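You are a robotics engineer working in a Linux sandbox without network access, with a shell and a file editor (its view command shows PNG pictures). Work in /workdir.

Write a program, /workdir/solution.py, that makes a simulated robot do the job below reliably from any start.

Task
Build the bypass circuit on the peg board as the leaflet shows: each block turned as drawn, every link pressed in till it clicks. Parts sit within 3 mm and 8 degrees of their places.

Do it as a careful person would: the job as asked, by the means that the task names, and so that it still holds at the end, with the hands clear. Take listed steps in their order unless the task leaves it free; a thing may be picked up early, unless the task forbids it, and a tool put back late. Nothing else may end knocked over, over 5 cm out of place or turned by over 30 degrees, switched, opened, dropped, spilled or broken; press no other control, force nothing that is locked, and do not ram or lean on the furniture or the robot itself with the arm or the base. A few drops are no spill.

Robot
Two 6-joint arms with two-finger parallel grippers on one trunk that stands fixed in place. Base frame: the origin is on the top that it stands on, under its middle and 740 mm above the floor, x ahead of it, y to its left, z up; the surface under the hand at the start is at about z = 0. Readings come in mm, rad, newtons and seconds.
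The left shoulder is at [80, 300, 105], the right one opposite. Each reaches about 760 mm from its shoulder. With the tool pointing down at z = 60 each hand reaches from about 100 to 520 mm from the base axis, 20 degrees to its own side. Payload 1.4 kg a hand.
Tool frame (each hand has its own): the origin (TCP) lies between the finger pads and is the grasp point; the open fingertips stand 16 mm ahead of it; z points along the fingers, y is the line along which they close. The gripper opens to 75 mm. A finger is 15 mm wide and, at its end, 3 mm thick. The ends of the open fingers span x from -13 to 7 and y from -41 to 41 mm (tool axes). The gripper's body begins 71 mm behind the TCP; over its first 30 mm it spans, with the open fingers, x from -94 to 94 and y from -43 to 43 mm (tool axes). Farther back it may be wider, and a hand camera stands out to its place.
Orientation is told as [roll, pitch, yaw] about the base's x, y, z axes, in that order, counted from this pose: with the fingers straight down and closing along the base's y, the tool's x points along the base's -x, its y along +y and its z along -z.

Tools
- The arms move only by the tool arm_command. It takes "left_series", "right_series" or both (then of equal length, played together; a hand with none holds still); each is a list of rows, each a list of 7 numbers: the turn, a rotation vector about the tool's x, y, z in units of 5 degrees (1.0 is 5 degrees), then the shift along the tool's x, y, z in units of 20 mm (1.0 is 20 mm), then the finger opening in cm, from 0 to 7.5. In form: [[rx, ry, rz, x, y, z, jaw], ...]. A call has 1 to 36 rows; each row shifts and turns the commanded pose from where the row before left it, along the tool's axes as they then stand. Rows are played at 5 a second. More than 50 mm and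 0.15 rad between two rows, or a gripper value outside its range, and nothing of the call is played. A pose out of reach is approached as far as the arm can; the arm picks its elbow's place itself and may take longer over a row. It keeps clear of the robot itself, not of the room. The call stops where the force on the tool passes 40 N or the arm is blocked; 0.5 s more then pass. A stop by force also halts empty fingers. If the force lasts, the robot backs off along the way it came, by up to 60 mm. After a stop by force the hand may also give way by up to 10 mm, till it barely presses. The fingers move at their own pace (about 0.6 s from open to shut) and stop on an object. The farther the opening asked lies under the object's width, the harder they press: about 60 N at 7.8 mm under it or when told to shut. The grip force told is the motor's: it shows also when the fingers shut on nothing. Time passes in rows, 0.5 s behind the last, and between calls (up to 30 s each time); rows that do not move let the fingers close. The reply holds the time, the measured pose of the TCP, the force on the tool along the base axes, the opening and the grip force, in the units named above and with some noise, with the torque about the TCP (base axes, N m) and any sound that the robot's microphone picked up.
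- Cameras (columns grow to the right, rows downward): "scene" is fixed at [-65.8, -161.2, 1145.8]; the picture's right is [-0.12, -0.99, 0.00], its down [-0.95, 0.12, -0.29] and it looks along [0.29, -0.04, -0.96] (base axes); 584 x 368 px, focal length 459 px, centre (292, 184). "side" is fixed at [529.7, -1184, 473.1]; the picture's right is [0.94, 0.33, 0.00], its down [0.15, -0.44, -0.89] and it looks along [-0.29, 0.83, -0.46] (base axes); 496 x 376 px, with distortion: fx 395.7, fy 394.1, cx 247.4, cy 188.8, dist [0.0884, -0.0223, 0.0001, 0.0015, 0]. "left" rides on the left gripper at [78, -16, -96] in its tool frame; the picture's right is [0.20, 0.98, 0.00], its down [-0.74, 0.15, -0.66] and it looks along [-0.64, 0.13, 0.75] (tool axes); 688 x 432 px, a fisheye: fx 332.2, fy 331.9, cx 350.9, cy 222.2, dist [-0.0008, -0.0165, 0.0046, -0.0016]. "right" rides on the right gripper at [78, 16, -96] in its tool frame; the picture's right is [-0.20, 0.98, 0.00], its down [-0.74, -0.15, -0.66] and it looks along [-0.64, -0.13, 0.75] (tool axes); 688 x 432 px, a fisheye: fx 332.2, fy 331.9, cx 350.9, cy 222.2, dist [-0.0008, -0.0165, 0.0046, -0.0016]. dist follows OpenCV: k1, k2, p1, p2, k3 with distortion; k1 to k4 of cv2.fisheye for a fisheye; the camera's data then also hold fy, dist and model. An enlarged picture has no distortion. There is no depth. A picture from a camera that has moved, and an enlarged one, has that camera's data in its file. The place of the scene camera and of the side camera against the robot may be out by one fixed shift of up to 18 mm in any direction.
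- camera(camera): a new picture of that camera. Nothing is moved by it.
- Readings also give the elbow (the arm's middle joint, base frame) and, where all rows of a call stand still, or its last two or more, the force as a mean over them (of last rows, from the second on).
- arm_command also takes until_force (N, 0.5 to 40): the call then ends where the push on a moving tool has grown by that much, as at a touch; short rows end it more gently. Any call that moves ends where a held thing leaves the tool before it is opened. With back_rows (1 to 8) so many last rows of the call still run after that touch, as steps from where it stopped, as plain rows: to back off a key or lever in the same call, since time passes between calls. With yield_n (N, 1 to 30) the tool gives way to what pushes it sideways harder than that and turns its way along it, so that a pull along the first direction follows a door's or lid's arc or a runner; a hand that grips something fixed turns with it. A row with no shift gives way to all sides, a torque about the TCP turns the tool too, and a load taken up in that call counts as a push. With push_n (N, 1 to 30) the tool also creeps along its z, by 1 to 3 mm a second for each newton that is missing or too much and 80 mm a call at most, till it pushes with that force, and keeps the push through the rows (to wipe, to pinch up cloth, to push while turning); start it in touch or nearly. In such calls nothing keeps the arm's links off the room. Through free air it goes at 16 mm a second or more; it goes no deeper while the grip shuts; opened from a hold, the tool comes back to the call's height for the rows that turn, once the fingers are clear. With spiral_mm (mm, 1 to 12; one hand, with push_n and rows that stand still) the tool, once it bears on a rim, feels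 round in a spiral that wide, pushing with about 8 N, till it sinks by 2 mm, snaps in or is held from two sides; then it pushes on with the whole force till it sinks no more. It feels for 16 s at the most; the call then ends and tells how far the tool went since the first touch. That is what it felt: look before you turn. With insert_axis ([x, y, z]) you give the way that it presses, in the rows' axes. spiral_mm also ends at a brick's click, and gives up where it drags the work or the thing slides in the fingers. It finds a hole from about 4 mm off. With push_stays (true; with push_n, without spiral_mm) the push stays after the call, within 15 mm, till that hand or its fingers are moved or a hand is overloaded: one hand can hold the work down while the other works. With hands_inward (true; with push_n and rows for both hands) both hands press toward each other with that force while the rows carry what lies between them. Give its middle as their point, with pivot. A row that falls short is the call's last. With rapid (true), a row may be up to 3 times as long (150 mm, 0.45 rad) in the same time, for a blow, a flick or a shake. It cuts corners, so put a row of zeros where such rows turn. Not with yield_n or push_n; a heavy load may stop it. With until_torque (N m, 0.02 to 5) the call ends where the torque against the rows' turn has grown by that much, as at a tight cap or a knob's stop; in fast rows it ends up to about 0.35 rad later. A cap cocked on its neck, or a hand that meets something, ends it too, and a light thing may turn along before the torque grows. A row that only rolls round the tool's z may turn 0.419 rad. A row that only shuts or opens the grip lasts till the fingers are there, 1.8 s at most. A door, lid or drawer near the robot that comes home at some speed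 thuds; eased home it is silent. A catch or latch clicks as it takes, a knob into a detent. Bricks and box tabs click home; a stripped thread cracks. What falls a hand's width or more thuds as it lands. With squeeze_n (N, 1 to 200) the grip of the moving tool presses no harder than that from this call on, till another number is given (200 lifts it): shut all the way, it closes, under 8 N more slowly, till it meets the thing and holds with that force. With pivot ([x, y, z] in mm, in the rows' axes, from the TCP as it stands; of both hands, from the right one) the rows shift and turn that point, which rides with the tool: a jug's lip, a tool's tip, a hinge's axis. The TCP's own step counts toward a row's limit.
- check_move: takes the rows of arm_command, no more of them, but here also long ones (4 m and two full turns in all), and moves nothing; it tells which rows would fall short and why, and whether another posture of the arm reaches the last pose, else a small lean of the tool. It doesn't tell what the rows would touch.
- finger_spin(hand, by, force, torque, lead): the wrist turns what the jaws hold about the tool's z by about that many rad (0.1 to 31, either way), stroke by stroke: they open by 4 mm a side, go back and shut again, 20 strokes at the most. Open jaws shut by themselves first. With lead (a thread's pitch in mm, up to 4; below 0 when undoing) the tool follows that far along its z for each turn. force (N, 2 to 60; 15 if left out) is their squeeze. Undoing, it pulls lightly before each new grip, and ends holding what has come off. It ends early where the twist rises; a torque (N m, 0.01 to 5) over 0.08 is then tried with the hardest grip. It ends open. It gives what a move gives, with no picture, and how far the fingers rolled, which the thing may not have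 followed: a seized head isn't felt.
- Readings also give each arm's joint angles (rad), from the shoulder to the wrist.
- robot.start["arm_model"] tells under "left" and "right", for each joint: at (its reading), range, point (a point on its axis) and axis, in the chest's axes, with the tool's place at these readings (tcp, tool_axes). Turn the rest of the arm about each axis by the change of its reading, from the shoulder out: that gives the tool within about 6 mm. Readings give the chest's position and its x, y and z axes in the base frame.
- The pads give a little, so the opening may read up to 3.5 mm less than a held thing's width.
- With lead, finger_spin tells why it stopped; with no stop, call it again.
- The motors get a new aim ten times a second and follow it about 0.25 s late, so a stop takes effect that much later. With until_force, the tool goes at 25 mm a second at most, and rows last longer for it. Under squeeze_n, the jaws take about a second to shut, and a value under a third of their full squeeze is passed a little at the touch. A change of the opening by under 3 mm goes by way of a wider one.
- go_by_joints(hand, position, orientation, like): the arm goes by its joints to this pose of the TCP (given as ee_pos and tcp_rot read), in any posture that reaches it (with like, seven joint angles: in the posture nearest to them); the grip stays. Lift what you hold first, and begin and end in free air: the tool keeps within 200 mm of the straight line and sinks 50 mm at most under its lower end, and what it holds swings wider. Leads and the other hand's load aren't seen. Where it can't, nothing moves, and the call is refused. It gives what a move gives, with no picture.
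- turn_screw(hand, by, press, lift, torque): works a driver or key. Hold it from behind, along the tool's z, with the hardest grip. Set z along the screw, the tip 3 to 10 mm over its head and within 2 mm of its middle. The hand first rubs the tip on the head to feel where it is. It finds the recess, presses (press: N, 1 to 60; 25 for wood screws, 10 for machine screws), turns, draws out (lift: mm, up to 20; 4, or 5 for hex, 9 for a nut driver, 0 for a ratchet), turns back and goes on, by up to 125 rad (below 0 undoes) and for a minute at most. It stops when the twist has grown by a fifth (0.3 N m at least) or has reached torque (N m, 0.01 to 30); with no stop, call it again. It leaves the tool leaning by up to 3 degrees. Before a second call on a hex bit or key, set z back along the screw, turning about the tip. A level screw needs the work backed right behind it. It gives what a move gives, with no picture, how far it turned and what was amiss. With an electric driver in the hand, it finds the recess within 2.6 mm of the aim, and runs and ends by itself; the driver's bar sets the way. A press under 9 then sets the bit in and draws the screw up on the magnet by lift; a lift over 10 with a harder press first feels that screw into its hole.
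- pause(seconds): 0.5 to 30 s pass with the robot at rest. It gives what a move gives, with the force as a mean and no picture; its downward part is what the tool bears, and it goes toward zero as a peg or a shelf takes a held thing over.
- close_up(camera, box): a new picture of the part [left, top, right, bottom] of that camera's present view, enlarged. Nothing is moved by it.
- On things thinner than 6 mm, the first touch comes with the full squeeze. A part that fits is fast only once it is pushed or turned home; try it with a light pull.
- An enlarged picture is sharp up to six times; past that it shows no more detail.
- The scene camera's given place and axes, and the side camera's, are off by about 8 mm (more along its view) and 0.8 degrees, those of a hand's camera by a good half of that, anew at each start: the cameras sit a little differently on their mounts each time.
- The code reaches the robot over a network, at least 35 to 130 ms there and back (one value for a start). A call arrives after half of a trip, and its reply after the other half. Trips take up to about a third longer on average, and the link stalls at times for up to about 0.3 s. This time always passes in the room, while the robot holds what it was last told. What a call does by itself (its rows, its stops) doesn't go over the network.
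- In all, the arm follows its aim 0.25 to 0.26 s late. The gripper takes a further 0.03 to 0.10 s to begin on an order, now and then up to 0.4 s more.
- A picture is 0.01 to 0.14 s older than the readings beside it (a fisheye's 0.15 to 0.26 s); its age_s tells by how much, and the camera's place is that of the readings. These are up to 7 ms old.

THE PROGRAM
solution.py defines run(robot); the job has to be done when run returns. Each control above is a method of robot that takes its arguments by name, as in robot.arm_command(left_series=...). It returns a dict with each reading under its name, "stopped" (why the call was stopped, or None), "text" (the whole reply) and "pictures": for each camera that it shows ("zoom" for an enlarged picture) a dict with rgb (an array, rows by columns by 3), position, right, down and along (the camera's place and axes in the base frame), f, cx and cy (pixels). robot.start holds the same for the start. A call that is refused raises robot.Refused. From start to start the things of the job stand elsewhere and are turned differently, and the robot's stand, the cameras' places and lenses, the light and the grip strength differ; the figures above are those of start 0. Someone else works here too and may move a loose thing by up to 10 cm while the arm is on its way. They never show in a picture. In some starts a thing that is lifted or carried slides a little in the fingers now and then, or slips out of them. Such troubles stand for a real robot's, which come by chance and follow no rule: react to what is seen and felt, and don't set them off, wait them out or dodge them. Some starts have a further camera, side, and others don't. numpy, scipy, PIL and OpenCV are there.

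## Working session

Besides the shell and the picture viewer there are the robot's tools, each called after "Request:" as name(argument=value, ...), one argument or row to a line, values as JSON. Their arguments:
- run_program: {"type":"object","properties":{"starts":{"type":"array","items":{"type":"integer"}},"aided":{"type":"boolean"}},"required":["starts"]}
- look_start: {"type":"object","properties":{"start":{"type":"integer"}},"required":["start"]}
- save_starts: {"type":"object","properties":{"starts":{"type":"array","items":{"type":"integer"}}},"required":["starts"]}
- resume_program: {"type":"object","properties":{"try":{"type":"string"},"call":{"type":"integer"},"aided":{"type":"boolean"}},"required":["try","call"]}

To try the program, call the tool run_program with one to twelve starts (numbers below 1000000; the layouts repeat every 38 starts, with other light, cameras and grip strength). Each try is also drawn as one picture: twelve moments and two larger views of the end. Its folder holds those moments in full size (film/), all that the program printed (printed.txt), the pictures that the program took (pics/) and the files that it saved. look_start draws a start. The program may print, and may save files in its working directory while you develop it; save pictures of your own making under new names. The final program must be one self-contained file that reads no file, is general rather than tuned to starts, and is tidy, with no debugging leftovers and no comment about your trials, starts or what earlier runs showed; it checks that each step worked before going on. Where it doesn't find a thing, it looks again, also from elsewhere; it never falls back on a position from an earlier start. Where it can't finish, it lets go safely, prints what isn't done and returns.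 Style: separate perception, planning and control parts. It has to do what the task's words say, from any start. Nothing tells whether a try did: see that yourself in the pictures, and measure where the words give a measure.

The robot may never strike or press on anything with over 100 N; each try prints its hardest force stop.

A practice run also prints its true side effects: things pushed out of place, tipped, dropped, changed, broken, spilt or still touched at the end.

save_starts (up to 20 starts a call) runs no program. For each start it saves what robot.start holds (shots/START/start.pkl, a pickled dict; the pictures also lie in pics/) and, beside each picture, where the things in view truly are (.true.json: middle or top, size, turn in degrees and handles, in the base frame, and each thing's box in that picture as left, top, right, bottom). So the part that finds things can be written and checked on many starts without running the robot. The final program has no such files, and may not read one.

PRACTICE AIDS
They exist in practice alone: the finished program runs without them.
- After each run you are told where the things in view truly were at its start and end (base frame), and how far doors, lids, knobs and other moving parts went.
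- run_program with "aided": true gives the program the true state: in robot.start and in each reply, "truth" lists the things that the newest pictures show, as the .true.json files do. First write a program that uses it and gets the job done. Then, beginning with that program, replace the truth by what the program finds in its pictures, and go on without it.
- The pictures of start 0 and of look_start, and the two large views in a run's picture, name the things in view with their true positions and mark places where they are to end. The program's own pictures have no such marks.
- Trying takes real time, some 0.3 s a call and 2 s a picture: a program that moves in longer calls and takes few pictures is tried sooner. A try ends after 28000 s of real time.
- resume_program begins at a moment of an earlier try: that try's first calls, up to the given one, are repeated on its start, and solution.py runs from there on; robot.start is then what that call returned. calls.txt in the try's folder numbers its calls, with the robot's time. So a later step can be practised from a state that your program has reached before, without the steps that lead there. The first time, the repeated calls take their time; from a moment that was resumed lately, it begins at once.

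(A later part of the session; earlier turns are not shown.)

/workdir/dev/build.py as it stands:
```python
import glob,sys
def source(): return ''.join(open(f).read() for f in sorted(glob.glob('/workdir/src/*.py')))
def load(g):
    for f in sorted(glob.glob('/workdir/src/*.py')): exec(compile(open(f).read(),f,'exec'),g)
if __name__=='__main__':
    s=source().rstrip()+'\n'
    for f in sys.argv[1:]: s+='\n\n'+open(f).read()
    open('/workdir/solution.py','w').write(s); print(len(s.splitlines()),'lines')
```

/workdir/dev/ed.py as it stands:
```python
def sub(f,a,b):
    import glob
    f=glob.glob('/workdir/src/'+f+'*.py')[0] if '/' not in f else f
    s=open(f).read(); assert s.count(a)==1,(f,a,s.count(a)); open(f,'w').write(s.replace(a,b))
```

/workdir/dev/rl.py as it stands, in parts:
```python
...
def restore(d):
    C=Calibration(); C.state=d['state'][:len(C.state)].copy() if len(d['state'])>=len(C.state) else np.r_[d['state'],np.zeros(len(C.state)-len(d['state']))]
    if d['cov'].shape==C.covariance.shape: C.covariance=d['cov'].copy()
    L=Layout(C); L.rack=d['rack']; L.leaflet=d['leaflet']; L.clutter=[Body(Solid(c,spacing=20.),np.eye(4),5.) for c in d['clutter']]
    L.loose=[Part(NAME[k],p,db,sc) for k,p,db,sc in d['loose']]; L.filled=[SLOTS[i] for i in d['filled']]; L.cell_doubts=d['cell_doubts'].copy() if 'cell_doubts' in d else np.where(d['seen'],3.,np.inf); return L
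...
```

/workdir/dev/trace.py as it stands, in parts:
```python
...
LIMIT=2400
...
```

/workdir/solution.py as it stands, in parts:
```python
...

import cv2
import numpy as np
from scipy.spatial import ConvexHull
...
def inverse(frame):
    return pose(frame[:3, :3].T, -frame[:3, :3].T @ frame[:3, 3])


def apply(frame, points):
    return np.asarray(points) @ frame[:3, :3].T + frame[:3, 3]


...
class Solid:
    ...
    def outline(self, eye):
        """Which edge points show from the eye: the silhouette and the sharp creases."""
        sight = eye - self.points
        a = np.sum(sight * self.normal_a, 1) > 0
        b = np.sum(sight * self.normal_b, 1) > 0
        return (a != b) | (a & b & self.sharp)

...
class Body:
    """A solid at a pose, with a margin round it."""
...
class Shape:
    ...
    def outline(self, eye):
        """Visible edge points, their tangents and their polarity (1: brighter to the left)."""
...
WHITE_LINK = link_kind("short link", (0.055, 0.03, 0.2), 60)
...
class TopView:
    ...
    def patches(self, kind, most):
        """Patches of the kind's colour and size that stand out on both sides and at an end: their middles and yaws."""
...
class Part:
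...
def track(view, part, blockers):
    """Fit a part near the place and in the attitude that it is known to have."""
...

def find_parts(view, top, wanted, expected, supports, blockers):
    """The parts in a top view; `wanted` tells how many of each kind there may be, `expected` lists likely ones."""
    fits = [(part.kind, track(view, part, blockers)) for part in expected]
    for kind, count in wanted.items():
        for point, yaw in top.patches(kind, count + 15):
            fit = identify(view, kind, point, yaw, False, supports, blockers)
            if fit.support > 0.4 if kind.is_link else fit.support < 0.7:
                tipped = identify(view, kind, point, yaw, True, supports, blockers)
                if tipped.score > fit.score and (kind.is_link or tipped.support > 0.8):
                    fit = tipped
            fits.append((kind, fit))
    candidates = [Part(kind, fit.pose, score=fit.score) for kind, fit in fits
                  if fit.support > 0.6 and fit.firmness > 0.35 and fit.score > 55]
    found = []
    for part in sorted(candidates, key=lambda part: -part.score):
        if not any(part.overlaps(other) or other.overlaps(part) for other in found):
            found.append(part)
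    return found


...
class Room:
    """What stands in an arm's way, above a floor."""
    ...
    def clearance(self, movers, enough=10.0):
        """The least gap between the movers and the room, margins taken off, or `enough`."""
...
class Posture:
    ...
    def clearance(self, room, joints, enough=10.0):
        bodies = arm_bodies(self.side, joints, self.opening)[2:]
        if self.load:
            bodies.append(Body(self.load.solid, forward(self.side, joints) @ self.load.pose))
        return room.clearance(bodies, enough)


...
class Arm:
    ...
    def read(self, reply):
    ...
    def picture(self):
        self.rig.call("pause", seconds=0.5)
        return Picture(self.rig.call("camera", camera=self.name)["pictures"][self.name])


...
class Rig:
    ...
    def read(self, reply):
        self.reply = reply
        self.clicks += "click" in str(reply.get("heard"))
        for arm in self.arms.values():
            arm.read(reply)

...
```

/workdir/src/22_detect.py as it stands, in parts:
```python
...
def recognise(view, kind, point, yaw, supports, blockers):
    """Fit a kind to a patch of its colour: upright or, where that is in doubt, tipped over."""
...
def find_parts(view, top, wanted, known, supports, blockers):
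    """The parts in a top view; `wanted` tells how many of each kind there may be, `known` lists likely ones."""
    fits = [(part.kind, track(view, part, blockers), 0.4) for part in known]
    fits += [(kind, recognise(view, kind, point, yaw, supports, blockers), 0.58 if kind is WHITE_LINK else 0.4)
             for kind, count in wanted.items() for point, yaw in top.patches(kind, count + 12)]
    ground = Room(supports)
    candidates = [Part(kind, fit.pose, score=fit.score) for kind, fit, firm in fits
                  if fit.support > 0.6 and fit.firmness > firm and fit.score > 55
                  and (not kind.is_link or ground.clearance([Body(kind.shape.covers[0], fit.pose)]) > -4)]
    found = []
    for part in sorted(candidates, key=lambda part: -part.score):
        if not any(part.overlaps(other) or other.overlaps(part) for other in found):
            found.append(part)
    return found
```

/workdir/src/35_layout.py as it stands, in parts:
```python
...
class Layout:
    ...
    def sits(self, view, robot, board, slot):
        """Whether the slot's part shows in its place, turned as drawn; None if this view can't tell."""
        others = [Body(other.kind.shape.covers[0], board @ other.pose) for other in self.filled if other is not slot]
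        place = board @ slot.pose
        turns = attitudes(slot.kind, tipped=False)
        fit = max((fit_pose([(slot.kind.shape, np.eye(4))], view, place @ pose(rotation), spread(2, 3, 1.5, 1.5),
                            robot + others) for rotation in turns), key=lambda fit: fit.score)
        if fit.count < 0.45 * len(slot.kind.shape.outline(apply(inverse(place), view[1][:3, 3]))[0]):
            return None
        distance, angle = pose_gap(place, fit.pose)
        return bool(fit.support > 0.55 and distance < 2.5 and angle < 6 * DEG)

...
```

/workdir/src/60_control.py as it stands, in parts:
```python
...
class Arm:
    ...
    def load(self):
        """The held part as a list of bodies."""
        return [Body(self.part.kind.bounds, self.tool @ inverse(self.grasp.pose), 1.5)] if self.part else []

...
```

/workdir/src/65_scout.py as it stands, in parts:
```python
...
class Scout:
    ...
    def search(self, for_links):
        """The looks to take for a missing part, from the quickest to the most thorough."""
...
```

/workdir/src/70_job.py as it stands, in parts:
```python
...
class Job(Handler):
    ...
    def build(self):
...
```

View /tmp/o.png

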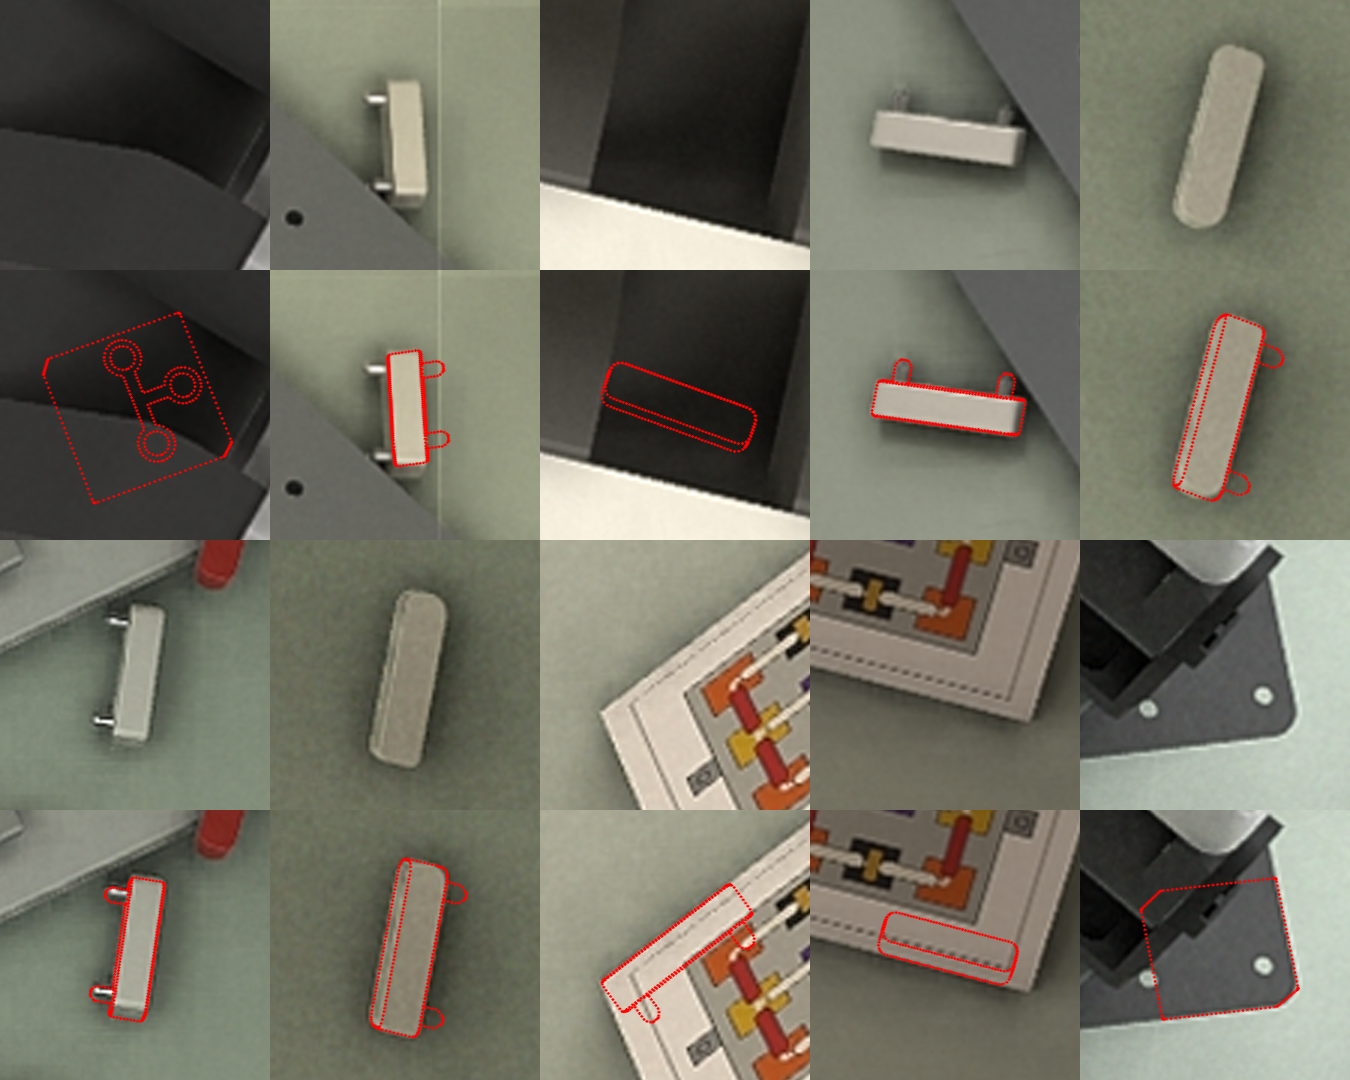

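```bash
cd /workdir/dev; export OMP_NUM_THREADS=1; python3 - <<'E'
from ed import sub
sub('22','''    fits = [(part.kind, track(view, part, blockers), 0.4) for part in known]
    fits += [(kind, recognise(view, kind, point, yaw, supports, blockers), 0.58 if kind is WHITE_LINK else 0.4)
             for kind, count in wanted.items() for point, yaw in top.patches(kind, count + 12)]
    ground = Room(supports)
    candidates = [Part(kind, fit.pose, score=fit.score) for kind, fit, firm in fits
                  if fit.support > 0.6 and fit.firmness > firm and fit.score > 55
                  and (not kind.is_link or ground.clearance([Body(kind.shape.covers[0], fit.pose)]) > -4)]
''','''    fits = [(part.kind, track(view, part, blockers)) for part in known]
    for kind, count in wanted.items():
        fresh = (recognise(view, kind, point, yaw, supports, blockers) for point, yaw in top.patches(kind, count + 12))
        fits += [(kind, fit) for fit in fresh if fit.score * fit.firmness > (60 if kind is WHITE_LINK else 35)
                 and share_in_view(kind, fit, view) > 0.55]
    ground = Room(supports)
    candidates = [Part(kind, fit.pose, score=fit.score) for kind, fit in fits
                  if fit.support > 0.6 and fit.firmness > 0.38 and fit.score > 55
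                  and (not kind.is_link or ground.clearance([Body(kind.shape.covers[0], fit.pose)]) > -4)]
''')
sub('22','''def find_parts(''','''def share_in_view(kind, fit, view):
    """How much of a fitted part's outline is neither hidden nor outside the picture."""
    return fit.count / len(kind.shape.outline(apply(inverse(fit.pose), view[1][:3, 3]))[0])


def find_parts(''')
sub('35','''        if fit.count < 0.45 * len(slot.kind.shape.outline(apply(inverse(place), view[1][:3, 3]))[0]):
''','''        if share_in_view(slot.kind, fit, view) < 0.45:
''')
sub('00','import cv2\n','import cv2\n')
E
(python3 scenes.py 0 1 2 3 4 5 6 7 8 9 > /tmp/a.txt 2>&1 & python3 scenes.py 10 11 12 13 14 15 16 17 18 19 > /tmp/b.txt 2>&1; wait); cat /tmp/a.txt /tmp/b.txt | grep -v "red 4 BAD MISS$"; head -3 trace.py | cut -c1-200; sed -i '1s/^/cv2.setNumThreads(1)\n/' trace.py; python3 build.py trace.py; python3 -c "import ast;ast.parse(open('../solution.py').read())"; python3 -m pyflakes ../solution.py 2>&1 | head
```

```text
0 4+12s True True 3 red 2 BAD MISS ('tee', [167.0, -288.0], 0.99)
1 4+13s True True 2 red 4 BAD MISS ('sen', [177.0, 323.0], 0.32)
2 4+13s True True 3 red 4 BAD MISS ('sho', [143.0, -357.0], 0.1)
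3 4+11s True True 4 red 4 BAD MISS ('sho', [128.0, 166.0], 1.0)
4 4+13s True True 3 red 4 BAD MISS ('sho', [112.0, -464.0], 0.18) ('sho', [109.0, -573.0], 0.28)
6 4+12s True True 4 red 4 BAD sho(181,-640,6 lie 28 s165) YAW-0 up sho(566,-452,13 up 93 s93) MISS
7 3+10s True True 4 red 3 BAD MISS
9 3+12s True True 4 red 4 BAD sen(74,373,13 down 90 s64) MISS
10 4+13s True True 4 red 4 BAD MISS ('elb', [139.0, 432.0], 0.47)
12 4+14s True True 3 red 3 BAD MISS
16 4+10s True True 3 red 3 BAD sho(140,-519,6 lie -1 s130) YAW-0 up MISS
18 3+11s True True 4 red 3 BAD MISS ('sho', [117.0, -592.0], 0.0)
import pickle, time, traceback, sys
np.set_printoptions(precision=1,suppress=True,linewidth=200)
OUT=open('out.txt','w'); LOG=[]; T0=time.time(); ST={'calls':0,'pics':0,'clock':0,'depth':0}
2260 lines
python3.13: No module named pyflakes
```

```bash
cd /workdir; ls runs | tail -3; wc -l solution.py; tail -5 solution.py | cut -c1-150; grep -n "LIMIT" solution.py | cut -c1-120
```

```text
016_start0
017_start9
018_start9
2260 solution.py
def run(robot):
    try: _run(robot)
    except TimeUp: P('TIME UP')
    except BaseException: P(traceback.format_exc()); raise
    finally: P('END real %.0f'%(time.time()-T0)); pickle.dump(LOG,open('log.pkl','wb'))
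2212:LIMIT=2400
2214:    if time.time()-T0>LIMIT and not ST.get('up'): ST['up']=1; Job.finish=lambda j:print('TIME UP',len(j.layout.fill
```

```bash
cd /workdir/dev; cat > lint.py <<'E'
import ast,builtins,sys,re,build
s=build.source(); t=ast.parse(s)
defined=set(dir(builtins)); used={}; attrs=set(); fn=[]
for n in ast.walk(t):
    if isinstance(n,(ast.FunctionDef,ast.ClassDef)): defined.add(n.name); fn.append(n.name)
    elif isinstance(n,ast.arg): defined.add(n.arg)
    elif isinstance(n,ast.alias): defined.add((n.asname or n.name).split('.')[0]); fn.append((n.asname or n.name).split('.')[0])
    elif isinstance(n,ast.ExceptHandler) and n.name: defined.add(n.name)
    elif isinstance(n,ast.Name):
        if isinstance(n.ctx,ast.Store): defined.add(n.id); n.id.isupper() and fn.append(n.id)
        else: used[n.id]=n.lineno
    elif isinstance(n,ast.Attribute): attrs.add(n.attr)
print('undefined',[(k,v) for k,v in used.items() if k not in defined])
print('unused',sorted({f for f in fn if f not in used and f not in attrs and not f.startswith('__')}))
print('self attrs',sorted({a for a in re.findall(r'self\.(\w+)',s) if a not in defined and not re.search(r'\.'+a+r'\b[^=\n(]*= |\b'+a+': ',s)}))
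print('long',[i+1 for i,l in enumerate(s.split('\n')) if len(l)>120])
E
python3 lint.py
```

```text
undefined []
unused ['KINDS', 'PAD_MIDDLE', 'run']
self attrs []
long [487, 1060, 1198, 1492]
```

Request:
run_program(
  starts=[3,9,2,17],
)

```text
start 3: the program ran to its end; ended at 1819 s after 1150 calls; force stops 0; side effects: none; picture: runs/019_start3/film.png
truly, at the start (base frame, mm): inlet block middle [408.0, 538.0, 9.0], turned -158.0 degrees; outlet block middle [436.0, 438.0, 9.0], turned 149.0 degrees; tee block middle [295.0, 341.0, 9.0], turned 25.0 degrees; tee block middle [595.0, 405.0, 9.0], turned -67.0 degrees; coil block middle [221.0, 192.0, 9.0], turned -2.0 degrees; sensor block middle [199.0, 290.0, 9.0], turned 75.0 degrees; elbow block middle [448.0, 372.0, 9.0], turned -177.0 degrees; elbow block middle [225.0, 409.0, 9.0], turned -30.0 degrees; elbow block middle [265.0, 488.0, 9.0], turned -115.0 degrees; elbow block middle [375.0, 370.0, 9.0], turned -170.0 degrees; short link middle [305.0, -4.0, 9.0], turned -15.0 degrees; short link middle [300.0, -224.0, 6.0], turned -43.0 degrees; short link middle [151.0, 85.0, 9.0], turned -158.0 degrees; short link middle [165.0, -51.0, 9.0], turned -38.0 degrees; short link middle [206.0, -262.0, 9.0], turned 134.0 degrees; short link middle [128.0, 166.0, 9.0], turned 28.0 degrees
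truly, at the end (base frame, mm): inlet block middle [360.0, 240.0, 21.0], turned -90.0 degrees; outlet block middle [360.0, 120.0, 21.0], turned -90.0 degrees; tee block middle [360.0, 60.0, 21.0], turned -90.0 degrees; tee block middle [360.0, 180.0, 21.0], turned -90.0 degrees; coil block middle [432.0, 120.0, 21.0], turned -90.0 degrees; sensor block middle [288.0, 120.0, 21.0], turned -90.0 degrees; elbow block middle [432.0, 60.0, 21.0], turned 90.0 degrees; elbow block middle [288.0, 180.0, 21.0], turned -90.0 degrees; elbow block middle [288.0, 60.0, 21.0], turned 0.0 degrees; elbow block middle [432.0, 180.0, 21.0], turned 180.0 degrees; short link middle [432.0, 150.0, 32.0], turned -90.0 degrees; short link middle [360.0, 210.0, 32.0], turned -89.0 degrees; short link middle [288.0, 90.0, 32.0], turned 90.0 degrees; short link middle [360.0, 90.0, 32.0], turned -89.0 degrees; short link middle [432.0, 90.0, 32.0], turned -90.0 degrees; short link middle [288.0, 150.0, 32.0], turned -89.0 degrees
Trouble: the coil block slipped in the left hand.
Trouble: the long link at (-36, -90) on the board didn't go in.
Trouble: the short link slipped in the right hand.
Trouble: the short link at (0, 60) on the board didn't go in.
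Trouble: the short link swung in the left hand.
The circuit is built.

start 9: the program ran to its end; ended at 1283 s after 887 calls; force stops 0; side effects: none; picture: runs/019_start9/film.png
truly, at the start (base frame, mm): inlet block middle [444.0, -54.0, 9.0], turned 144.0 degrees; outlet block middle [372.0, -65.0, 9.0], turned 90.0 degrees; tee block middle [133.0, 59.0, 9.0], turned 136.0 degrees; tee block middle [463.0, 60.0, 9.0], turned -157.0 degrees; coil block middle [252.0, -6.0, 9.0], turned 152.0 degrees; sensor block middle [147.0, -171.0, 9.0], turned -151.0 degrees; elbow block middle [174.0, 179.0, 9.0], turned -17.0 degrees; elbow block middle [109.0, -58.0, 9.0], turned 129.0 degrees; elbow block middle [289.0, 172.0, 9.0], turned -143.0 degrees; elbow block middle [392.0, 131.0, 9.0], turned -122.0 degrees; short link middle [585.0, -514.0, 9.0], turned 77.0 degrees; short link middle [311.0, -400.0, 9.0], turned -127.0 degrees; short link middle [370.0, -708.0, 9.0], turned 63.0 degrees; short link middle [215.0, -581.0, 9.0], turned 130.0 degrees; short link middle [162.0, -514.0, 9.0], turned 41.0 degrees; short link middle [220.0, -356.0, 9.0], turned 143.0 degrees
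truly, at the end (base frame, mm): inlet block middle [360.0, -160.0, 21.0], turned -90.0 degrees; outlet block middle [360.0, -280.0, 21.0], turned -91.0 degrees; tee block middle [360.0, -340.0, 21.0], turned -90.0 degrees; tee block middle [360.0, -220.0, 21.0], turned -90.0 degrees; coil block middle [432.0, -280.0, 21.0], turned 90.0 degrees; sensor block middle [288.0, -280.0, 21.0], turned -90.0 degrees; elbow block middle [288.0, -220.0, 21.0], turned -90.0 degrees; elbow block middle [432.0, -340.0, 21.0], turned 90.0 degrees; elbow block middle [288.0, -340.0, 21.0], turned 0.0 degrees; elbow block middle [432.0, -220.0, 21.0], turned -180.0 degrees; short link middle [432.0, -310.0, 32.0], turned -91.0 degrees; short link middle [360.0, -190.0, 32.0], turned -89.0 degrees; short link middle [360.0, -310.0, 32.0], turned 91.0 degrees; short link middle [432.0, -250.0, 32.0], turned -90.0 degrees; short link middle [288.0, -310.0, 32.0], turned 90.0 degrees; short link middle [288.0, -250.0, 32.0], turned -91.0 degrees
Trouble: the long link at (36, 30) on the board didn't go in.
Trouble: the long link isn't where it was.
Trouble: the long link isn't where it was.
Trouble: the long link isn't where it was.
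Trouble: the long link isn't where it was.
Trouble: the long link isn't where it was.
Trouble: the long link isn't where it was.
Trouble: the long link isn't where it was.
Trouble: the long link isn't where it was.
Trouble: the long link isn't where it was.
Trouble: the long link isn't where it was.
The circuit is built.

start 2: the program ran to its end; ended at 1645 s after 1114 calls; force stops 0; side effects: none; picture: runs/019_start2/film.png
truly, at the start (base frame, mm): inlet block middle [189.0, -7.0, 9.0], turned -160.0 degrees; outlet block middle [255.0, 128.0, 9.0], turned -66.0 degrees; tee block middle [490.0, 59.0, 9.0], turned -136.0 degrees; tee block middle [465.0, -98.0, 9.0], turned 97.0 degrees; coil block middle [215.0, 205.0, 9.0], turned 111.0 degrees; sensor block middle [472.0, -19.0, 9.0], turned -48.0 degrees; elbow block middle [84.0, -41.0, 9.0], turned 79.0 degrees; elbow block middle [124.0, -205.0, 9.0], turned -59.0 degrees; elbow block middle [309.0, -41.0, 9.0], turned 103.0 degrees; elbow block middle [366.0, 133.0, 9.0], turned 86.0 degrees; short link middle [210.0, -254.0, 9.0], turned -84.0 degrees; short link middle [299.0, -684.0, 9.0], turned -72.0 degrees; short link middle [381.0, -683.0, 9.0], turned 160.0 degrees; short link middle [311.0, -392.0, 11.0], turned 94.0 degrees; short link middle [484.0, -339.0, 9.0], turned 126.0 degrees; short link middle [143.0, -357.0, 9.0], turned 30.0 degrees
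truly, at the end (base frame, mm): inlet block middle [360.0, -160.0, 21.0], turned -89.0 degrees; outlet block middle [360.0, -280.0, 21.0], turned -90.0 degrees; tee block middle [360.0, -220.0, 21.0], turned -89.0 degrees; tee block middle [360.0, -340.0, 21.0], turned -90.0 degrees; coil block middle [432.0, -280.0, 21.0], turned 89.0 degrees; sensor block middle [288.0, -280.0, 21.0], turned -90.0 degrees; elbow block middle [288.0, -340.0, 21.0], turned 0.0 degrees; elbow block middle [288.0, -220.0, 21.0], turned -90.0 degrees; elbow block middle [432.0, -340.0, 21.0], turned 91.0 degrees; elbow block middle [432.0, -220.0, 21.0], turned -180.0 degrees; short link middle [360.0, -190.0, 32.0], turned 89.0 degrees; short link middle [288.0, -250.0, 32.0], turned 88.0 degrees; short link middle [360.0, -310.0, 32.0], turned 90.0 degrees; short link middle [288.0, -310.0, 32.0], turned -92.0 degrees; short link middle [432.0, -250.0, 32.0], turned -90.0 degrees; short link middle [432.0, -310.0, 32.0], turned -91.0 degrees
Trouble: the right hand didn't get the elbow block.
Trouble: the elbow block isn't where it was.
Trouble: the long link isn't where it was.
Trouble: the long link isn't where it was.
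Trouble: the long link isn't where it was.
Trouble: the long link isn't where it was.
Trouble: the long link isn't where it was.
Trouble: the long link isn't where it was.
Trouble: the long link isn't where it was.
Trouble: the long link isn't where it was.
Trouble: the long link isn't where it was.
Trouble: the long link isn't where it was.
Trouble: the long link isn't where it was.
Trouble: the long link isn't where it was.
Trouble: the long link isn't where it was.
Trouble: the long link isn't where it was.
Trouble: the long link isn't where it was.
Trouble: the long link isn't where it was.
Trouble: the long link isn't where it was.
Trouble: the long link isn't where it was.
The circuit is built.

start 17: the program ran to its end; ended at 2001 s after 1250 calls; force stops 0; side effects: bc short3 is still touched; picture: runs/019_start17/film.png
truly, at the start (base frame, mm): inlet block middle [212.0, 366.0, 9.0], turned -135.0 degrees; outlet block middle [447.0, 435.0, 9.0], turned 165.0 degrees; tee block middle [187.0, 506.0, 9.0], turned 70.0 degrees; tee block middle [472.0, 512.0, 9.0], turned -137.0 degrees; coil block middle [403.0, 245.0, 9.0], turned 23.0 degrees; sensor block middle [371.0, 393.0, 9.0], turned -168.0 degrees; elbow block middle [144.0, 278.0, 9.0], turned 104.0 degrees; elbow block middle [184.0, 70.0, 9.0], turned 40.0 degrees; elbow block middle [480.0, 238.0, 9.0], turned 63.0 degrees; elbow block middle [552.0, 389.0, 9.0], turned -46.0 degrees; short link middle [298.0, 251.0, 9.0], turned 25.0 degrees; short link middle [173.0, -272.0, 9.0], turned 129.0 degrees; short link middle [233.0, -3.0, 6.0], turned -36.0 degrees; short link middle [509.0, -254.0, 9.0], turned -106.0 degrees; short link middle [487.0, -74.0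, 9.0], turned -100.0 degrees; short link middle [332.0, -392.0, 9.0], turned 54.0 degrees
truly, at the end (base frame, mm): inlet block middle [360.0, 140.0, 21.0], turned -90.0 degrees; outlet block middle [360.0, 20.0, 21.0], turned -90.0 degrees; tee block middle [360.0, 80.0, 21.0], turned -90.0 degrees; tee block middle [360.0, -40.0, 21.0], turned -90.0 degrees; coil block middle [432.0, 20.0, 21.0], turned 90.0 degrees; sensor block middle [288.0, 20.0, 21.0], turned 90.0 degrees; elbow block middle [432.0, -40.0, 21.0], turned 90.0 degrees; elbow block middle [432.0, 80.0, 21.0], turned 180.0 degrees; elbow block middle [288.0, 80.0, 21.0], turned -90.0 degrees; elbow block middle [288.0, -40.0, 21.0], turned 0.0 degrees; short link middle [288.0, 50.0, 32.0], turned -88.0 degrees; short link middle [173.0, -272.0, 9.0], turned 129.0 degrees; short link middle [360.0, 110.0, 32.0], turned -89.0 degrees; short link middle [247.0, 13.0, 69.0], turned -19.0 degrees; short link middle [487.0, -74.0, 9.0], turned -100.0 degrees; short link middle [288.0, -10.0, 32.0], turned 90.0 degrees
Trouble: the tee block slipped in the left hand.
Trouble: the tee block slipped in the left hand.
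Trouble: the long link slipped in the left hand.
Trouble: the sensor block slipped in the left hand.
Trouble: the elbow block slipped in the left hand.
Trouble: the coil block at (72, -30) on the board didn't go in.
Trouble: the elbow block slipped in the left hand.
Trouble: the elbow block isn't where it was.
Trouble: the elbow block isn't where it was.
Trouble: the elbow block isn't where it was.
Trouble: the long link at (36, -90) on the board didn't go in.
Trouble: the right hand met something on its way.
Trouble: the right arm fell short.
Trouble: the right arm fell short.
TIME UP 16
```

```bash
cd /workdir
ls runs/019_start3/film; for s in 3 9 2 17; do tail -1 runs/019_start$s/out.txt; grep SETUP runs/019_start$s/out.txt | cut -c1-220; done; grep -v -E "board p|load p|plan |push from|pushed True|grip off|snap" runs/019_start9/out.txt | sed -n '30,140p' | cut -c1-170
```

```text
00_0s.png
01_49s.png
02_106s.png
03_172s.png
04_272s.png
05_424s.png
06_654s.png
07_855s.png
08_1053s.png
09_1230s.png
10_1512s.png
11_1819s.png
1150 1819  END real 2270
  57  119  SETUP [354.3 149.1  -0. ] [array([ 0.6, -0.6,  0.7,  0.7, -1.6,  0. ]), array([-0.4,  0.2,  0.5,  2.5, -0.9, -1.4])] real 131
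 887 1283  END real 1627
  53  115  SETUP [ 343.5 -251.7   -0. ] [array([ 0.8,  0. ,  1.2,  3.3, -1.8, -1.5]), array([ 0.2, -0.2,  0.5,  3.6, -1. ,  0.2])] real 124
1114 1645  END real 2046
  51  106  SETUP [ 371.  -255.3   -0. ] [array([-0. ,  0.3, -0.1, -3.2, -1.4, -2.5]), array([-0.9, -0.3, -0.4, -2.1, -0.3, -0.2])] real 122
1249 1995  END real 2401
  54  126  SETUP [359.  59.   0.] [array([ 1.2,  0.6, -0.3,  2.1,  0.7, -3.7]), array([ 1.1,  0.3, -0.6, -0.8,  0.1, -2.5])] real 133
 227  384   parts p227 1s elb(94,-56,8 up 128 s230)
 238  404  SEAT elbow block at (72, -90) on the board real 451
 256  428   parts p256 1s elb(162,182,9 up -18 s214)
 267  446  SEAT elbow block at (-72, 30) on the board real 501
 285  469   parts p285 1s elb(276,173,9 up -144 s219)
 296  490  SEAT elbow block at (-72, -90) on the board real 555
 313  512   parts p313 1s elb(382,132,8 up -123 s211)
 323  528  SEAT elbow block at (72, 30) on the board real 602
 338  544  CHECKALL
 344  554   parts p344 3s lon(453,-401,13 up 65 s232)
 354  572  SEAT long link at (36, -90) on the board real 659
 372  594   parts p372 3s sho(202,-357,14 up 142 s198) sho(292,-402,15 up 53 s143)
 382  611  SEAT short link at (0, 60) on the board real 706
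 402  638   parts p402 1s sho(200,-355,19 up 142 s134)
 413  656  SEAT short link at (-72, 0) on the board real 755
 424  671   pushed False [ 0.2 -1.9  4.5] [-2.9, 6.4, 16.2]
 442  698   parts p442 1s sho(197,-584,19 up 129 s190) lon(140,-616,14 up 97 s133) sho(144,-517,16 up 40 s130)
 452  713  SEAT short link at (-72, -60) on the board real 821
 468  734   parts p468 1s lon(141,-614,17 up 97 s230) sho(196,-584,19 up 129 s196)
 479  752  SEAT long link at (-36, -90) on the board real 867
 492  767   pushed False [-2.4 -1.1  4.4] [2.5, 0.2, 10.6]
 505  784   pushed False [-2.5  0.3  3.9] [1.9, 0.1, 18.1]
 523  807   parts p523 1s sho(195,-581,23 up 129 s150)
 534  825  SEAT short link at (72, 0) on the board real 964
 546  842   pushed False [-2.7 -6.8 -1.9] [-2.9, 8.0, 28.8]
 569  872   parts p569 1s sho(354,-713,15 up 63 s171) lon(313,-638,17 up 9 s128)
 580  890  SEAT short link at (0, -60) on the board real 1044
 596  910   pushed False [-0.5 -1.7 -1.4] [0.3, 4.4, 14.9]
 619  942   parts p619 1s lon(312,-639,19 up 10 s191)
 630  960  SEAT long link at (36, 30) on the board real 1143
 641  975   pushed False [-2.5 -0.5 -3.9] [2.8, -0.4, 30.4]
 654  991   pushed False [-5.2 -1.  -4.7] [1.4, -1.3, 32.9]
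 668 1009   pushed False [-2.9 -0.8  3.4] [0.7, -0.8, 14.5]
 669 1011  RECOVER the long link at (36, 30) on the board didn't go in [(74.9, array([-108.3,  484.7,  156.9])), (10.8, array([ 376.7, -222. ,   79.4]))]
 674 1015  SEAT long link at (36, 30) on the board real 1239
 687 1030  CHECKALL
 690 1033   sits None long link at (36, 30) on the board
 693 1037  INSPECT [ 380.4 -222.2   23. ]
 696 1040   parts p696 2s
 699 1046   parts p699 2s
 703 1056   parts p703 1s lon(542,-649,18 up 134 s175)
 706 1059   parts p706 0s
 706 1059  LOSE lon(542,-649,18 up 134 s175)
 706 1059   forget lon(542,-649,18 up 134 s175)
 706 1059  RECOVER the long link isn't where it was [(74.9, array([-108.2,  484.6,  156.8])), (55.9, array([ 526.8, -623.4,   52.1]))]
 708 1062  INSPECT [ 541.9 -648.6   17.6]
 711 1064   parts p711 1s sho(570,-522,18 up 77 s164) lon(551,-663,11 up 135 s96)
 714 1067   parts p714 0s
 714 1067  LOSE lon(551,-663,11 up 135 s96)
 714 1067   forget lon(551,-663,11 up 135 s96)
 714 1067  RECOVER the long link isn't where it was [(74.9, array([-108.2,  484.6,  156.8])), (55.9, array([ 527. , -640.2,   55. ]))]
 716 1070  INSPECT [ 550.6 -663.3   11.4]
 719 1072   parts p719 1s sho(570,-521,18 up 76 s127) lon(548,-659,13 up 135 s103)
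 723 1077   parts p723 0s
 723 1077  LOSE lon(548,-659,13 up 135 s103)
 723 1077   forget lon(548,-659,13 up 135 s103)
 723 1077  RECOVER the long link isn't where it was [(74.9, array([-108.2,  484.6,  156.8])), (55.9, array([ 529.6, -635.4,   53.3]))]
 725 1079  INSPECT [ 548.1 -658.5   13.3]
 728 1081   parts p728 1s sho(570,-522,18 up 77 s172) lon(550,-662,12 up 135 s99)
 731 1085   parts p731 0s lon(539,-647,19 up 134 s173)
 734 1088   parts p734 0s
 734 1088  LOSE lon(539,-647,19 up 134 s173)
 734 1088   forget lon(539,-647,19 up 134 s173)
 734 1088  RECOVER the long link isn't where it was [(74.9, array([-108.2,  484.6,  156.8])), (55.9, array([ 519.1, -627.1,   56. ]))]
 736 1090  INSPECT [ 539.3 -647.2   18.7]
 739 1092   parts p739 1s sho(571,-521,18 up 77 s166) lon(550,-661,13 up 135 s105)
 742 1096   parts p742 0s
 742 1096  LOSE lon(550,-661,13 up 135 s105)
 742 1096   forget lon(550,-661,13 up 135 s105)
 742 1096  RECOVER the long link isn't where it was [(74.9, array([-108.2,  484.6,  156.8])), (55.9, array([ 526. , -634.5,   56.9]))]
 744 1099  INSPECT [ 549.7 -660.9   12.9]
 748 1102   parts p748 1s sho(571,-521,18 up 76 s163) lon(550,-660,13 up 135 s99)
 752 1106   parts p752 0s
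 752 1106  LOSE lon(550,-660,13 up 135 s99)
 752 1106   forget lon(550,-660,13 up 135 s99)
 752 1106  RECOVER the long link isn't where it was [(74.9, array([-108.2,  484.6,  156.8])), (55.9, array([ 532.7, -638.3,   53.2]))]
 754 1108  INSPECT [ 549.6 -660.    13. ]
 758 1111   parts p758 1s sho(571,-521,17 up 77 s160) lon(548,-659,13 up 135 s114)
 762 1115   parts p762 0s
 762 1115  LOSE lon(548,-659,13 up 135 s114)
 762 1115   forget lon(548,-659,13 up 135 s114)
 762 1115  RECOVER the long link isn't where it was [(74.9, array([-108.2,  484.6,  156.8])), (55.9, array([ 531.5, -639.1,   55.5]))]
 764 1118  INSPECT [ 548.2 -658.6   12.8]
 768 1121   parts p768 1s sho(571,-521,19 up 77 s165) lon(550,-660,13 up 135 s96)
 772 1125   parts p772 0s
 772 1125  LOSE lon(550,-660,13 up 135 s96)
 772 1125   forget lon(550,-660,13 up 135 s96)
 772 1125  RECOVER the long link isn't where it was [(74.9, array([-108.2,  484.6,  156.8])), (55.9, array([ 530.3, -639.7,   53.7]))]
 774 1127  INSPECT [ 549.6 -660.    13.4]
 778 1130   parts p778 1s sho(571,-521,18 up 77 s168) lon(549,-659,13 up 135 s101)
 782 1134   parts p782 0s
 782 1134  LOSE lon(549,-659,13 up 135 s101)
 782 1134   forget lon(549,-659,13 up 135 s101)
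 782 1134  RECOVER the long link isn't where it was [(74.9, array([-108.2,  484.6,  156.8])), (55.9, array([ 530.7, -638.8,   50.7]))]
 784 1137  INSPECT [ 548.7 -659.1   12.6]
 787 1139   parts p787 1s sho(571,-521,18 up 76 s137) lon(548,-658,13 up 135 s102)
 790 1143   parts p790 0s
 790 1143  LOSE lon(548,-658,13 up 135 s102)
 790 1143   forget lon(548,-658,13 up 135 s102)
 790 1143  RECOVER the long link isn't where it was [(74.9, array([-108.2,  484.6,  156.8])), (55.9, array([ 525.6, -633.3,   52.9]))]
 792 1145  INSPECT [ 548.4 -658.4   13. ]
 796 1148   parts p796 1s sho(571,-521,19 up 77 s166) lon(550,-661,13 up 135 s93)
 799 1152   parts p799 0s lon(538,-649,19 up 134 s193)
 811 1170  SEAT long link at (-36, 30) on the board real 1466
 829 1194   parts p829 1s sho(571,-519,17 up 76 s183)
 839 1209  SETDOWN [ 490. -450.    0.] up
 850 1224   parts p850 1s sho(494,-449,14 up 32 s177)
 853 1228   parts p853 1s sho(495,-448,13 up 32 s186)
 864 1248  SEAT short link at (72, -60) on the board real 1578
 879 1265  CHECKALL
 882 1269   sits None short link at (-72, -60) on the board
```

View /workdir/runs/019_start3/film.png

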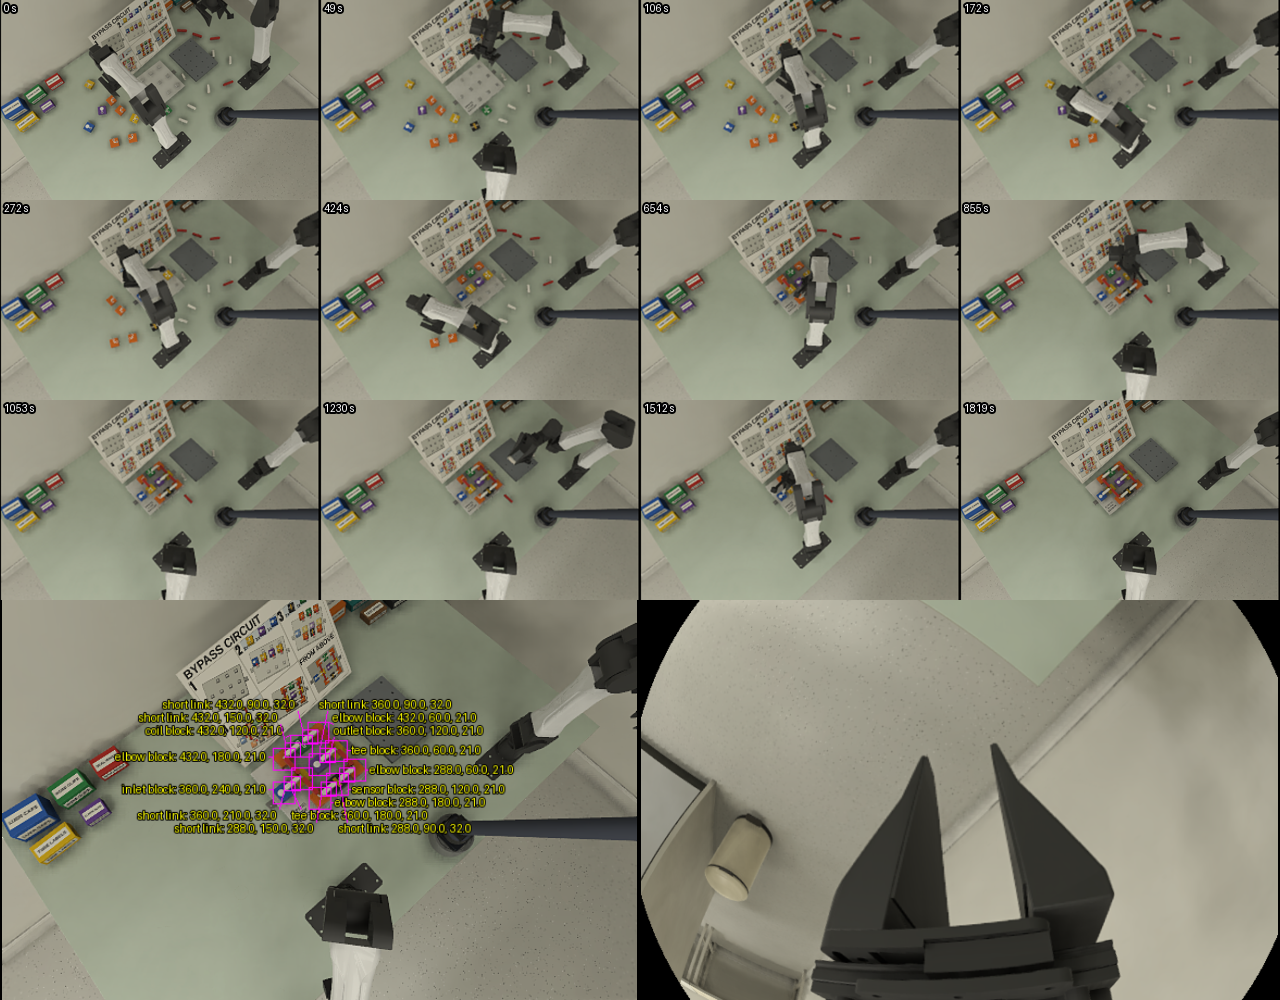

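```bash
cd /workdir/dev; export OMP_NUM_THREADS=1; cat > pushes.py <<'E'
import sys,re,glob,pickle,numpy as np
np.set_printoptions(precision=1,suppress=True,linewidth=200)
num=lambda s:[float(x) for x in re.findall(r'-?\d+\.?\d*',s)]
def pushes(d):
    L=open(d+'/out.txt').read().split('\n'); log={e[1]:e for e in pickle.load(open(d+'/log.pkl','rb')) if e[0]=='cmd'}
    for i,l in enumerate(L):
        if 'SEAT' in l: slot=l.split('SEAT')[1].split('on the')[0].strip()
        if 'load p' in l: load=l.split('load')[1]
        if 'push from' in l:
            j=next((j for j in range(i,min(len(L),i+8)) if 'pushed' in L[j]),None)
            if j is None: continue
            a,b=int(l.split()[0]),int(L[j].split()[0]); v=num(l.split('push from')[1])
            s='left' if 'left_series' in log[a+1][2] else 'right'; p0=np.array(log[a][3][s+'_ee_pos'])-v[:3]
            yield dict(slot=slot,n=a,start=np.array(v),ok='True' in L[j],load=load,side=s,steps=[(np.array(log[k][3][s+'_ee_pos'])-p0,np.array(log[k][3][s+'_ft_force']),bool(log[k][3]['stopped']),log[k][3].get('heard')) for k in range(a+1,b+1)])
if __name__=='__main__':
    for d in sorted(glob.glob(f'/workdir/runs/{sys.argv[1]}*')):
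        P=list(pushes(d)); Lk=[p for p in P if 'link' in p['slot']]; B=[p for p in P if 'link' not in p['slot']]
        print(d[14:],'blocks',sum(p['ok'] for p in B),'/',len(B),'links',sum(p['ok'] for p in Lk),'/',len(Lk),'pushes needed',[len(p['steps']) for p in Lk if p['ok']])
        for p in P:
            if not p['ok'] and len(sys.argv)>2: print('  ',p['n'],p['side'][0],p['slot'][:3],p['slot'].split('at')[1],p['start'][:3],*['| %s %s%s'%(a,np.round(f[2]),'S'*st) for a,f,st,h in p['steps']])
E
python3 pushes.py 019 v
```

```text
019_start17 blocks 10 / 16 links 6 / 13 pushes needed [1, 1, 1, 1, 1, 1]
   224 l out  (0, -30) [-2.3  2.2  7.3] | [-2.1  3.3  6.5] 1.0S
   424 l coi  (72, -30) [ 0.2  0.3 11. ] | [-1.3  0.2  5.6] -0.0S
   433 l coi  (72, -30) [-1.1 -0.1  8.5] | [-0.4  1.7  5.1] -1.0S
   443 l coi  (72, -30) [-2.9  2.4  7.4] | [-4.1  1.4  5.9] 5.0S
   569 l elb  (-72, -90) [-2.3  1.8  6.4] | [-1.7  0.8  5.6] -1.0S
   755 l elb  (72, -90) [-1.7  1.2  6. ] | [-2.5  0.5  5. ] 0.0S
   866 l sho  (0, 60) [ 0.4 -0.7 10.3] | [ 0.6  0.1 10.2] 3.0S
   889 l sho  (0, 60) [-1.   2.6 11.6] | [-1.3  5.4 11.9] 13.0S
   934 r lon  (36, -90) [-0.4 -0.5 11.5] | [-0.8  0.1 11.4] -0.0S
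   946 r lon  (36, -90) [-0.3  0.7 10.5] | [-0.9  1.3 10.4] 0.0S
   956 r lon  (36, -90) [ 0.2 -0.  11.7] | [ 0.9  0.6 11.4] -0.0S
   973 r lon  (36, -90) [ 0.8 -0.4 11.1] | [ 0.4 -0.8 11.4] 4.0S
   1107 r sho  (-72, -60) [ 0.3 -0.4  9.4] | [1.6 0.3 8.4] 1.0S
019_start2 blocks 10 / 12 links 10 / 15 pushes needed [1, 1, 3, 1, 1, 1, 1, 1, 1, 1]
   155 r tee  (0, 30) [-1.7  0.2  8.8] | [-1.4  0.7  6.8] -1.0S
   235 r elb  (72, -90) [-0.2  0.  11.8] | [-2.3  0.7  6.8] 4.0S
   479 r sho  (0, 60) [ 0.5 -0.9  8.6] | [ 1.1 -2.3  8.1] 5.0S
   519 r lon  (36, -90) [ 0.9 -0.8  9. ] | [ 1.3 -0.5  8.2] 2.0S
   591 r lon  (-36, -90) [-0.2 -0.6  8.6] | [-1.5 -1.1  4.4] 2.0S | [-2.5 -1.   2.7] 8.0S | [-3.9 -1.2  1.9] 16.0S
   604 r lon  (-36, -90) [-0.5 -0.6  8.9] | [-0.5 -0.1  4.5] 4.0S | [-0.9 -0.   3.8] 7.0S | [-1.9 -0.   2.8] 15.0S
   936 r lon  (-36, 30) [-0.3  0.5  8.3] | [4.9 2.7 7.8] -0.0S
019_start3 blocks 10 / 10 links 10 / 21 pushes needed [1, 1, 1, 1, 1, 1, 1, 2, 1, 1]
   480 r lon  (-36, -90) [-0.2 -0.4  9.7] | [-1.8 -1.8  5.2] -0.0S | [-1.5 -1.6  4.8] 2.0S | [-2.9 -3.  -0.2] 26.0
   493 r lon  (-36, -90) [-1.6 -1.6  7.5] | [-2.2 -2.4  4.8] 1.0S | [-2.6 -2.3  4.6] 4.0S | [-3.6 -3.4  0. ] 25.0
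   506 r lon  (-36, -90) [-1.6 -1.2  6.6] | [-3.1 -1.5  3.4] 2.0S | [-4.1 -1.2  0. ] 23.0 | [-5.5 -2.7 -7.8] 33.0
   627 r lon  (36, -90) [ 1.2 -0.9  8.1] | [ 1.9 -0.6  7.3] 0.0S
   662 r sho  (72, -60) [-4.3 -3.4  7.3] | [-4.9 -3.1  6. ] -0.0S | [-4.3 -2.2  6.1] 0.0S | [-3.6 -1.8  0.5] 25.0
   829 l sho  (72, 0) [ 0.1 -0.5 10.1] | [-0.1  0.3 10. ] 2.0S
   843 l sho  (72, 0) [-0.4  0.1 11. ] | [-0.2  1.   8.5] -1.0S
   941 l sho  (0, 60) [ 0.1 -0.1 10.8] | [-0.1  0.9 10.8] 2.0S
   960 l sho  (0, 60) [-0.   0.  11.5] | [ 0.3  0.6 11.1] 0.0S
   983 l sho  (0, 60) [ 0.8  0.6 11.1] | [ 0.8  1.5 12.5] 10.0S
   1042 l sho  (0, 60) [-0.1 -0.1  9.3] | [-0.1  0.7  8.9] 1.0S
019_start9 blocks 10 / 10 links 10 / 18 pushes needed [1, 2, 1, 1, 1, 1, 3, 1, 1, 1]
   421 r sho  (-72, 0) [-0.1  0.1  9.9] | [ 0.8 -1.4  5.8] 2.0S | [ 0.5 -1.7  5.2] 10.0S | [ 0.  -1.8  4.4] 16.0S
   489 r lon  (-36, -90) [ 0.6 -0.9  9.7] | [-1.6 -1.4  5.5] 2.0S | [-1.3 -0.9  5. ] 3.0S | [-2.3 -1.   4.6] 11.0S
   502 r lon  (-36, -90) [-0.3  0.1  8.5] | [-1.1  0.3  5.6] 3.0S | [-1.4  0.8  4.9] 8.0S | [-2.4  0.6  3.9] 18.0S
   543 r sho  (72, 0) [-1.2 -1.2  8.6] | [-0.6 -2.1  6.3] 4.0S | [-0.8 -3.2  5.4] 7.0S | [-3.2 -5.6 -2.7] 29.0
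   593 r sho  (0, -60) [-0.3  0.1  8.9] | [ 0.2 -1.1 -0.2] 2.0S | [ 0.  -1.  -0.3] 4.0S | [-0.6 -1.3 -1.7] 15.0S
   638 r lon  (36, 30) [ 0.  -0.3 10.7] | [ 0.1 -0.7  2.9] 0.0S | [ 0.2 -0.6  2.5] 3.0S | [-2.6 -0.5 -4. ] 30.0
   651 r lon  (36, 30) [1.7 1.  8.4] | [-1.5 -0.3  4. ] 4.0S | [-1.7  0.2  3.6] 7.0S | [-5.1  0.1 -4.2] 33.0
   665 r lon  (36, 30) [ 0.6 -0.3  8.7] | [-1.4 -1.1  5.8] 1.0S | [-1.7 -0.9  5.4] 4.0S | [-2.7 -0.8  4. ] 14.0S
```

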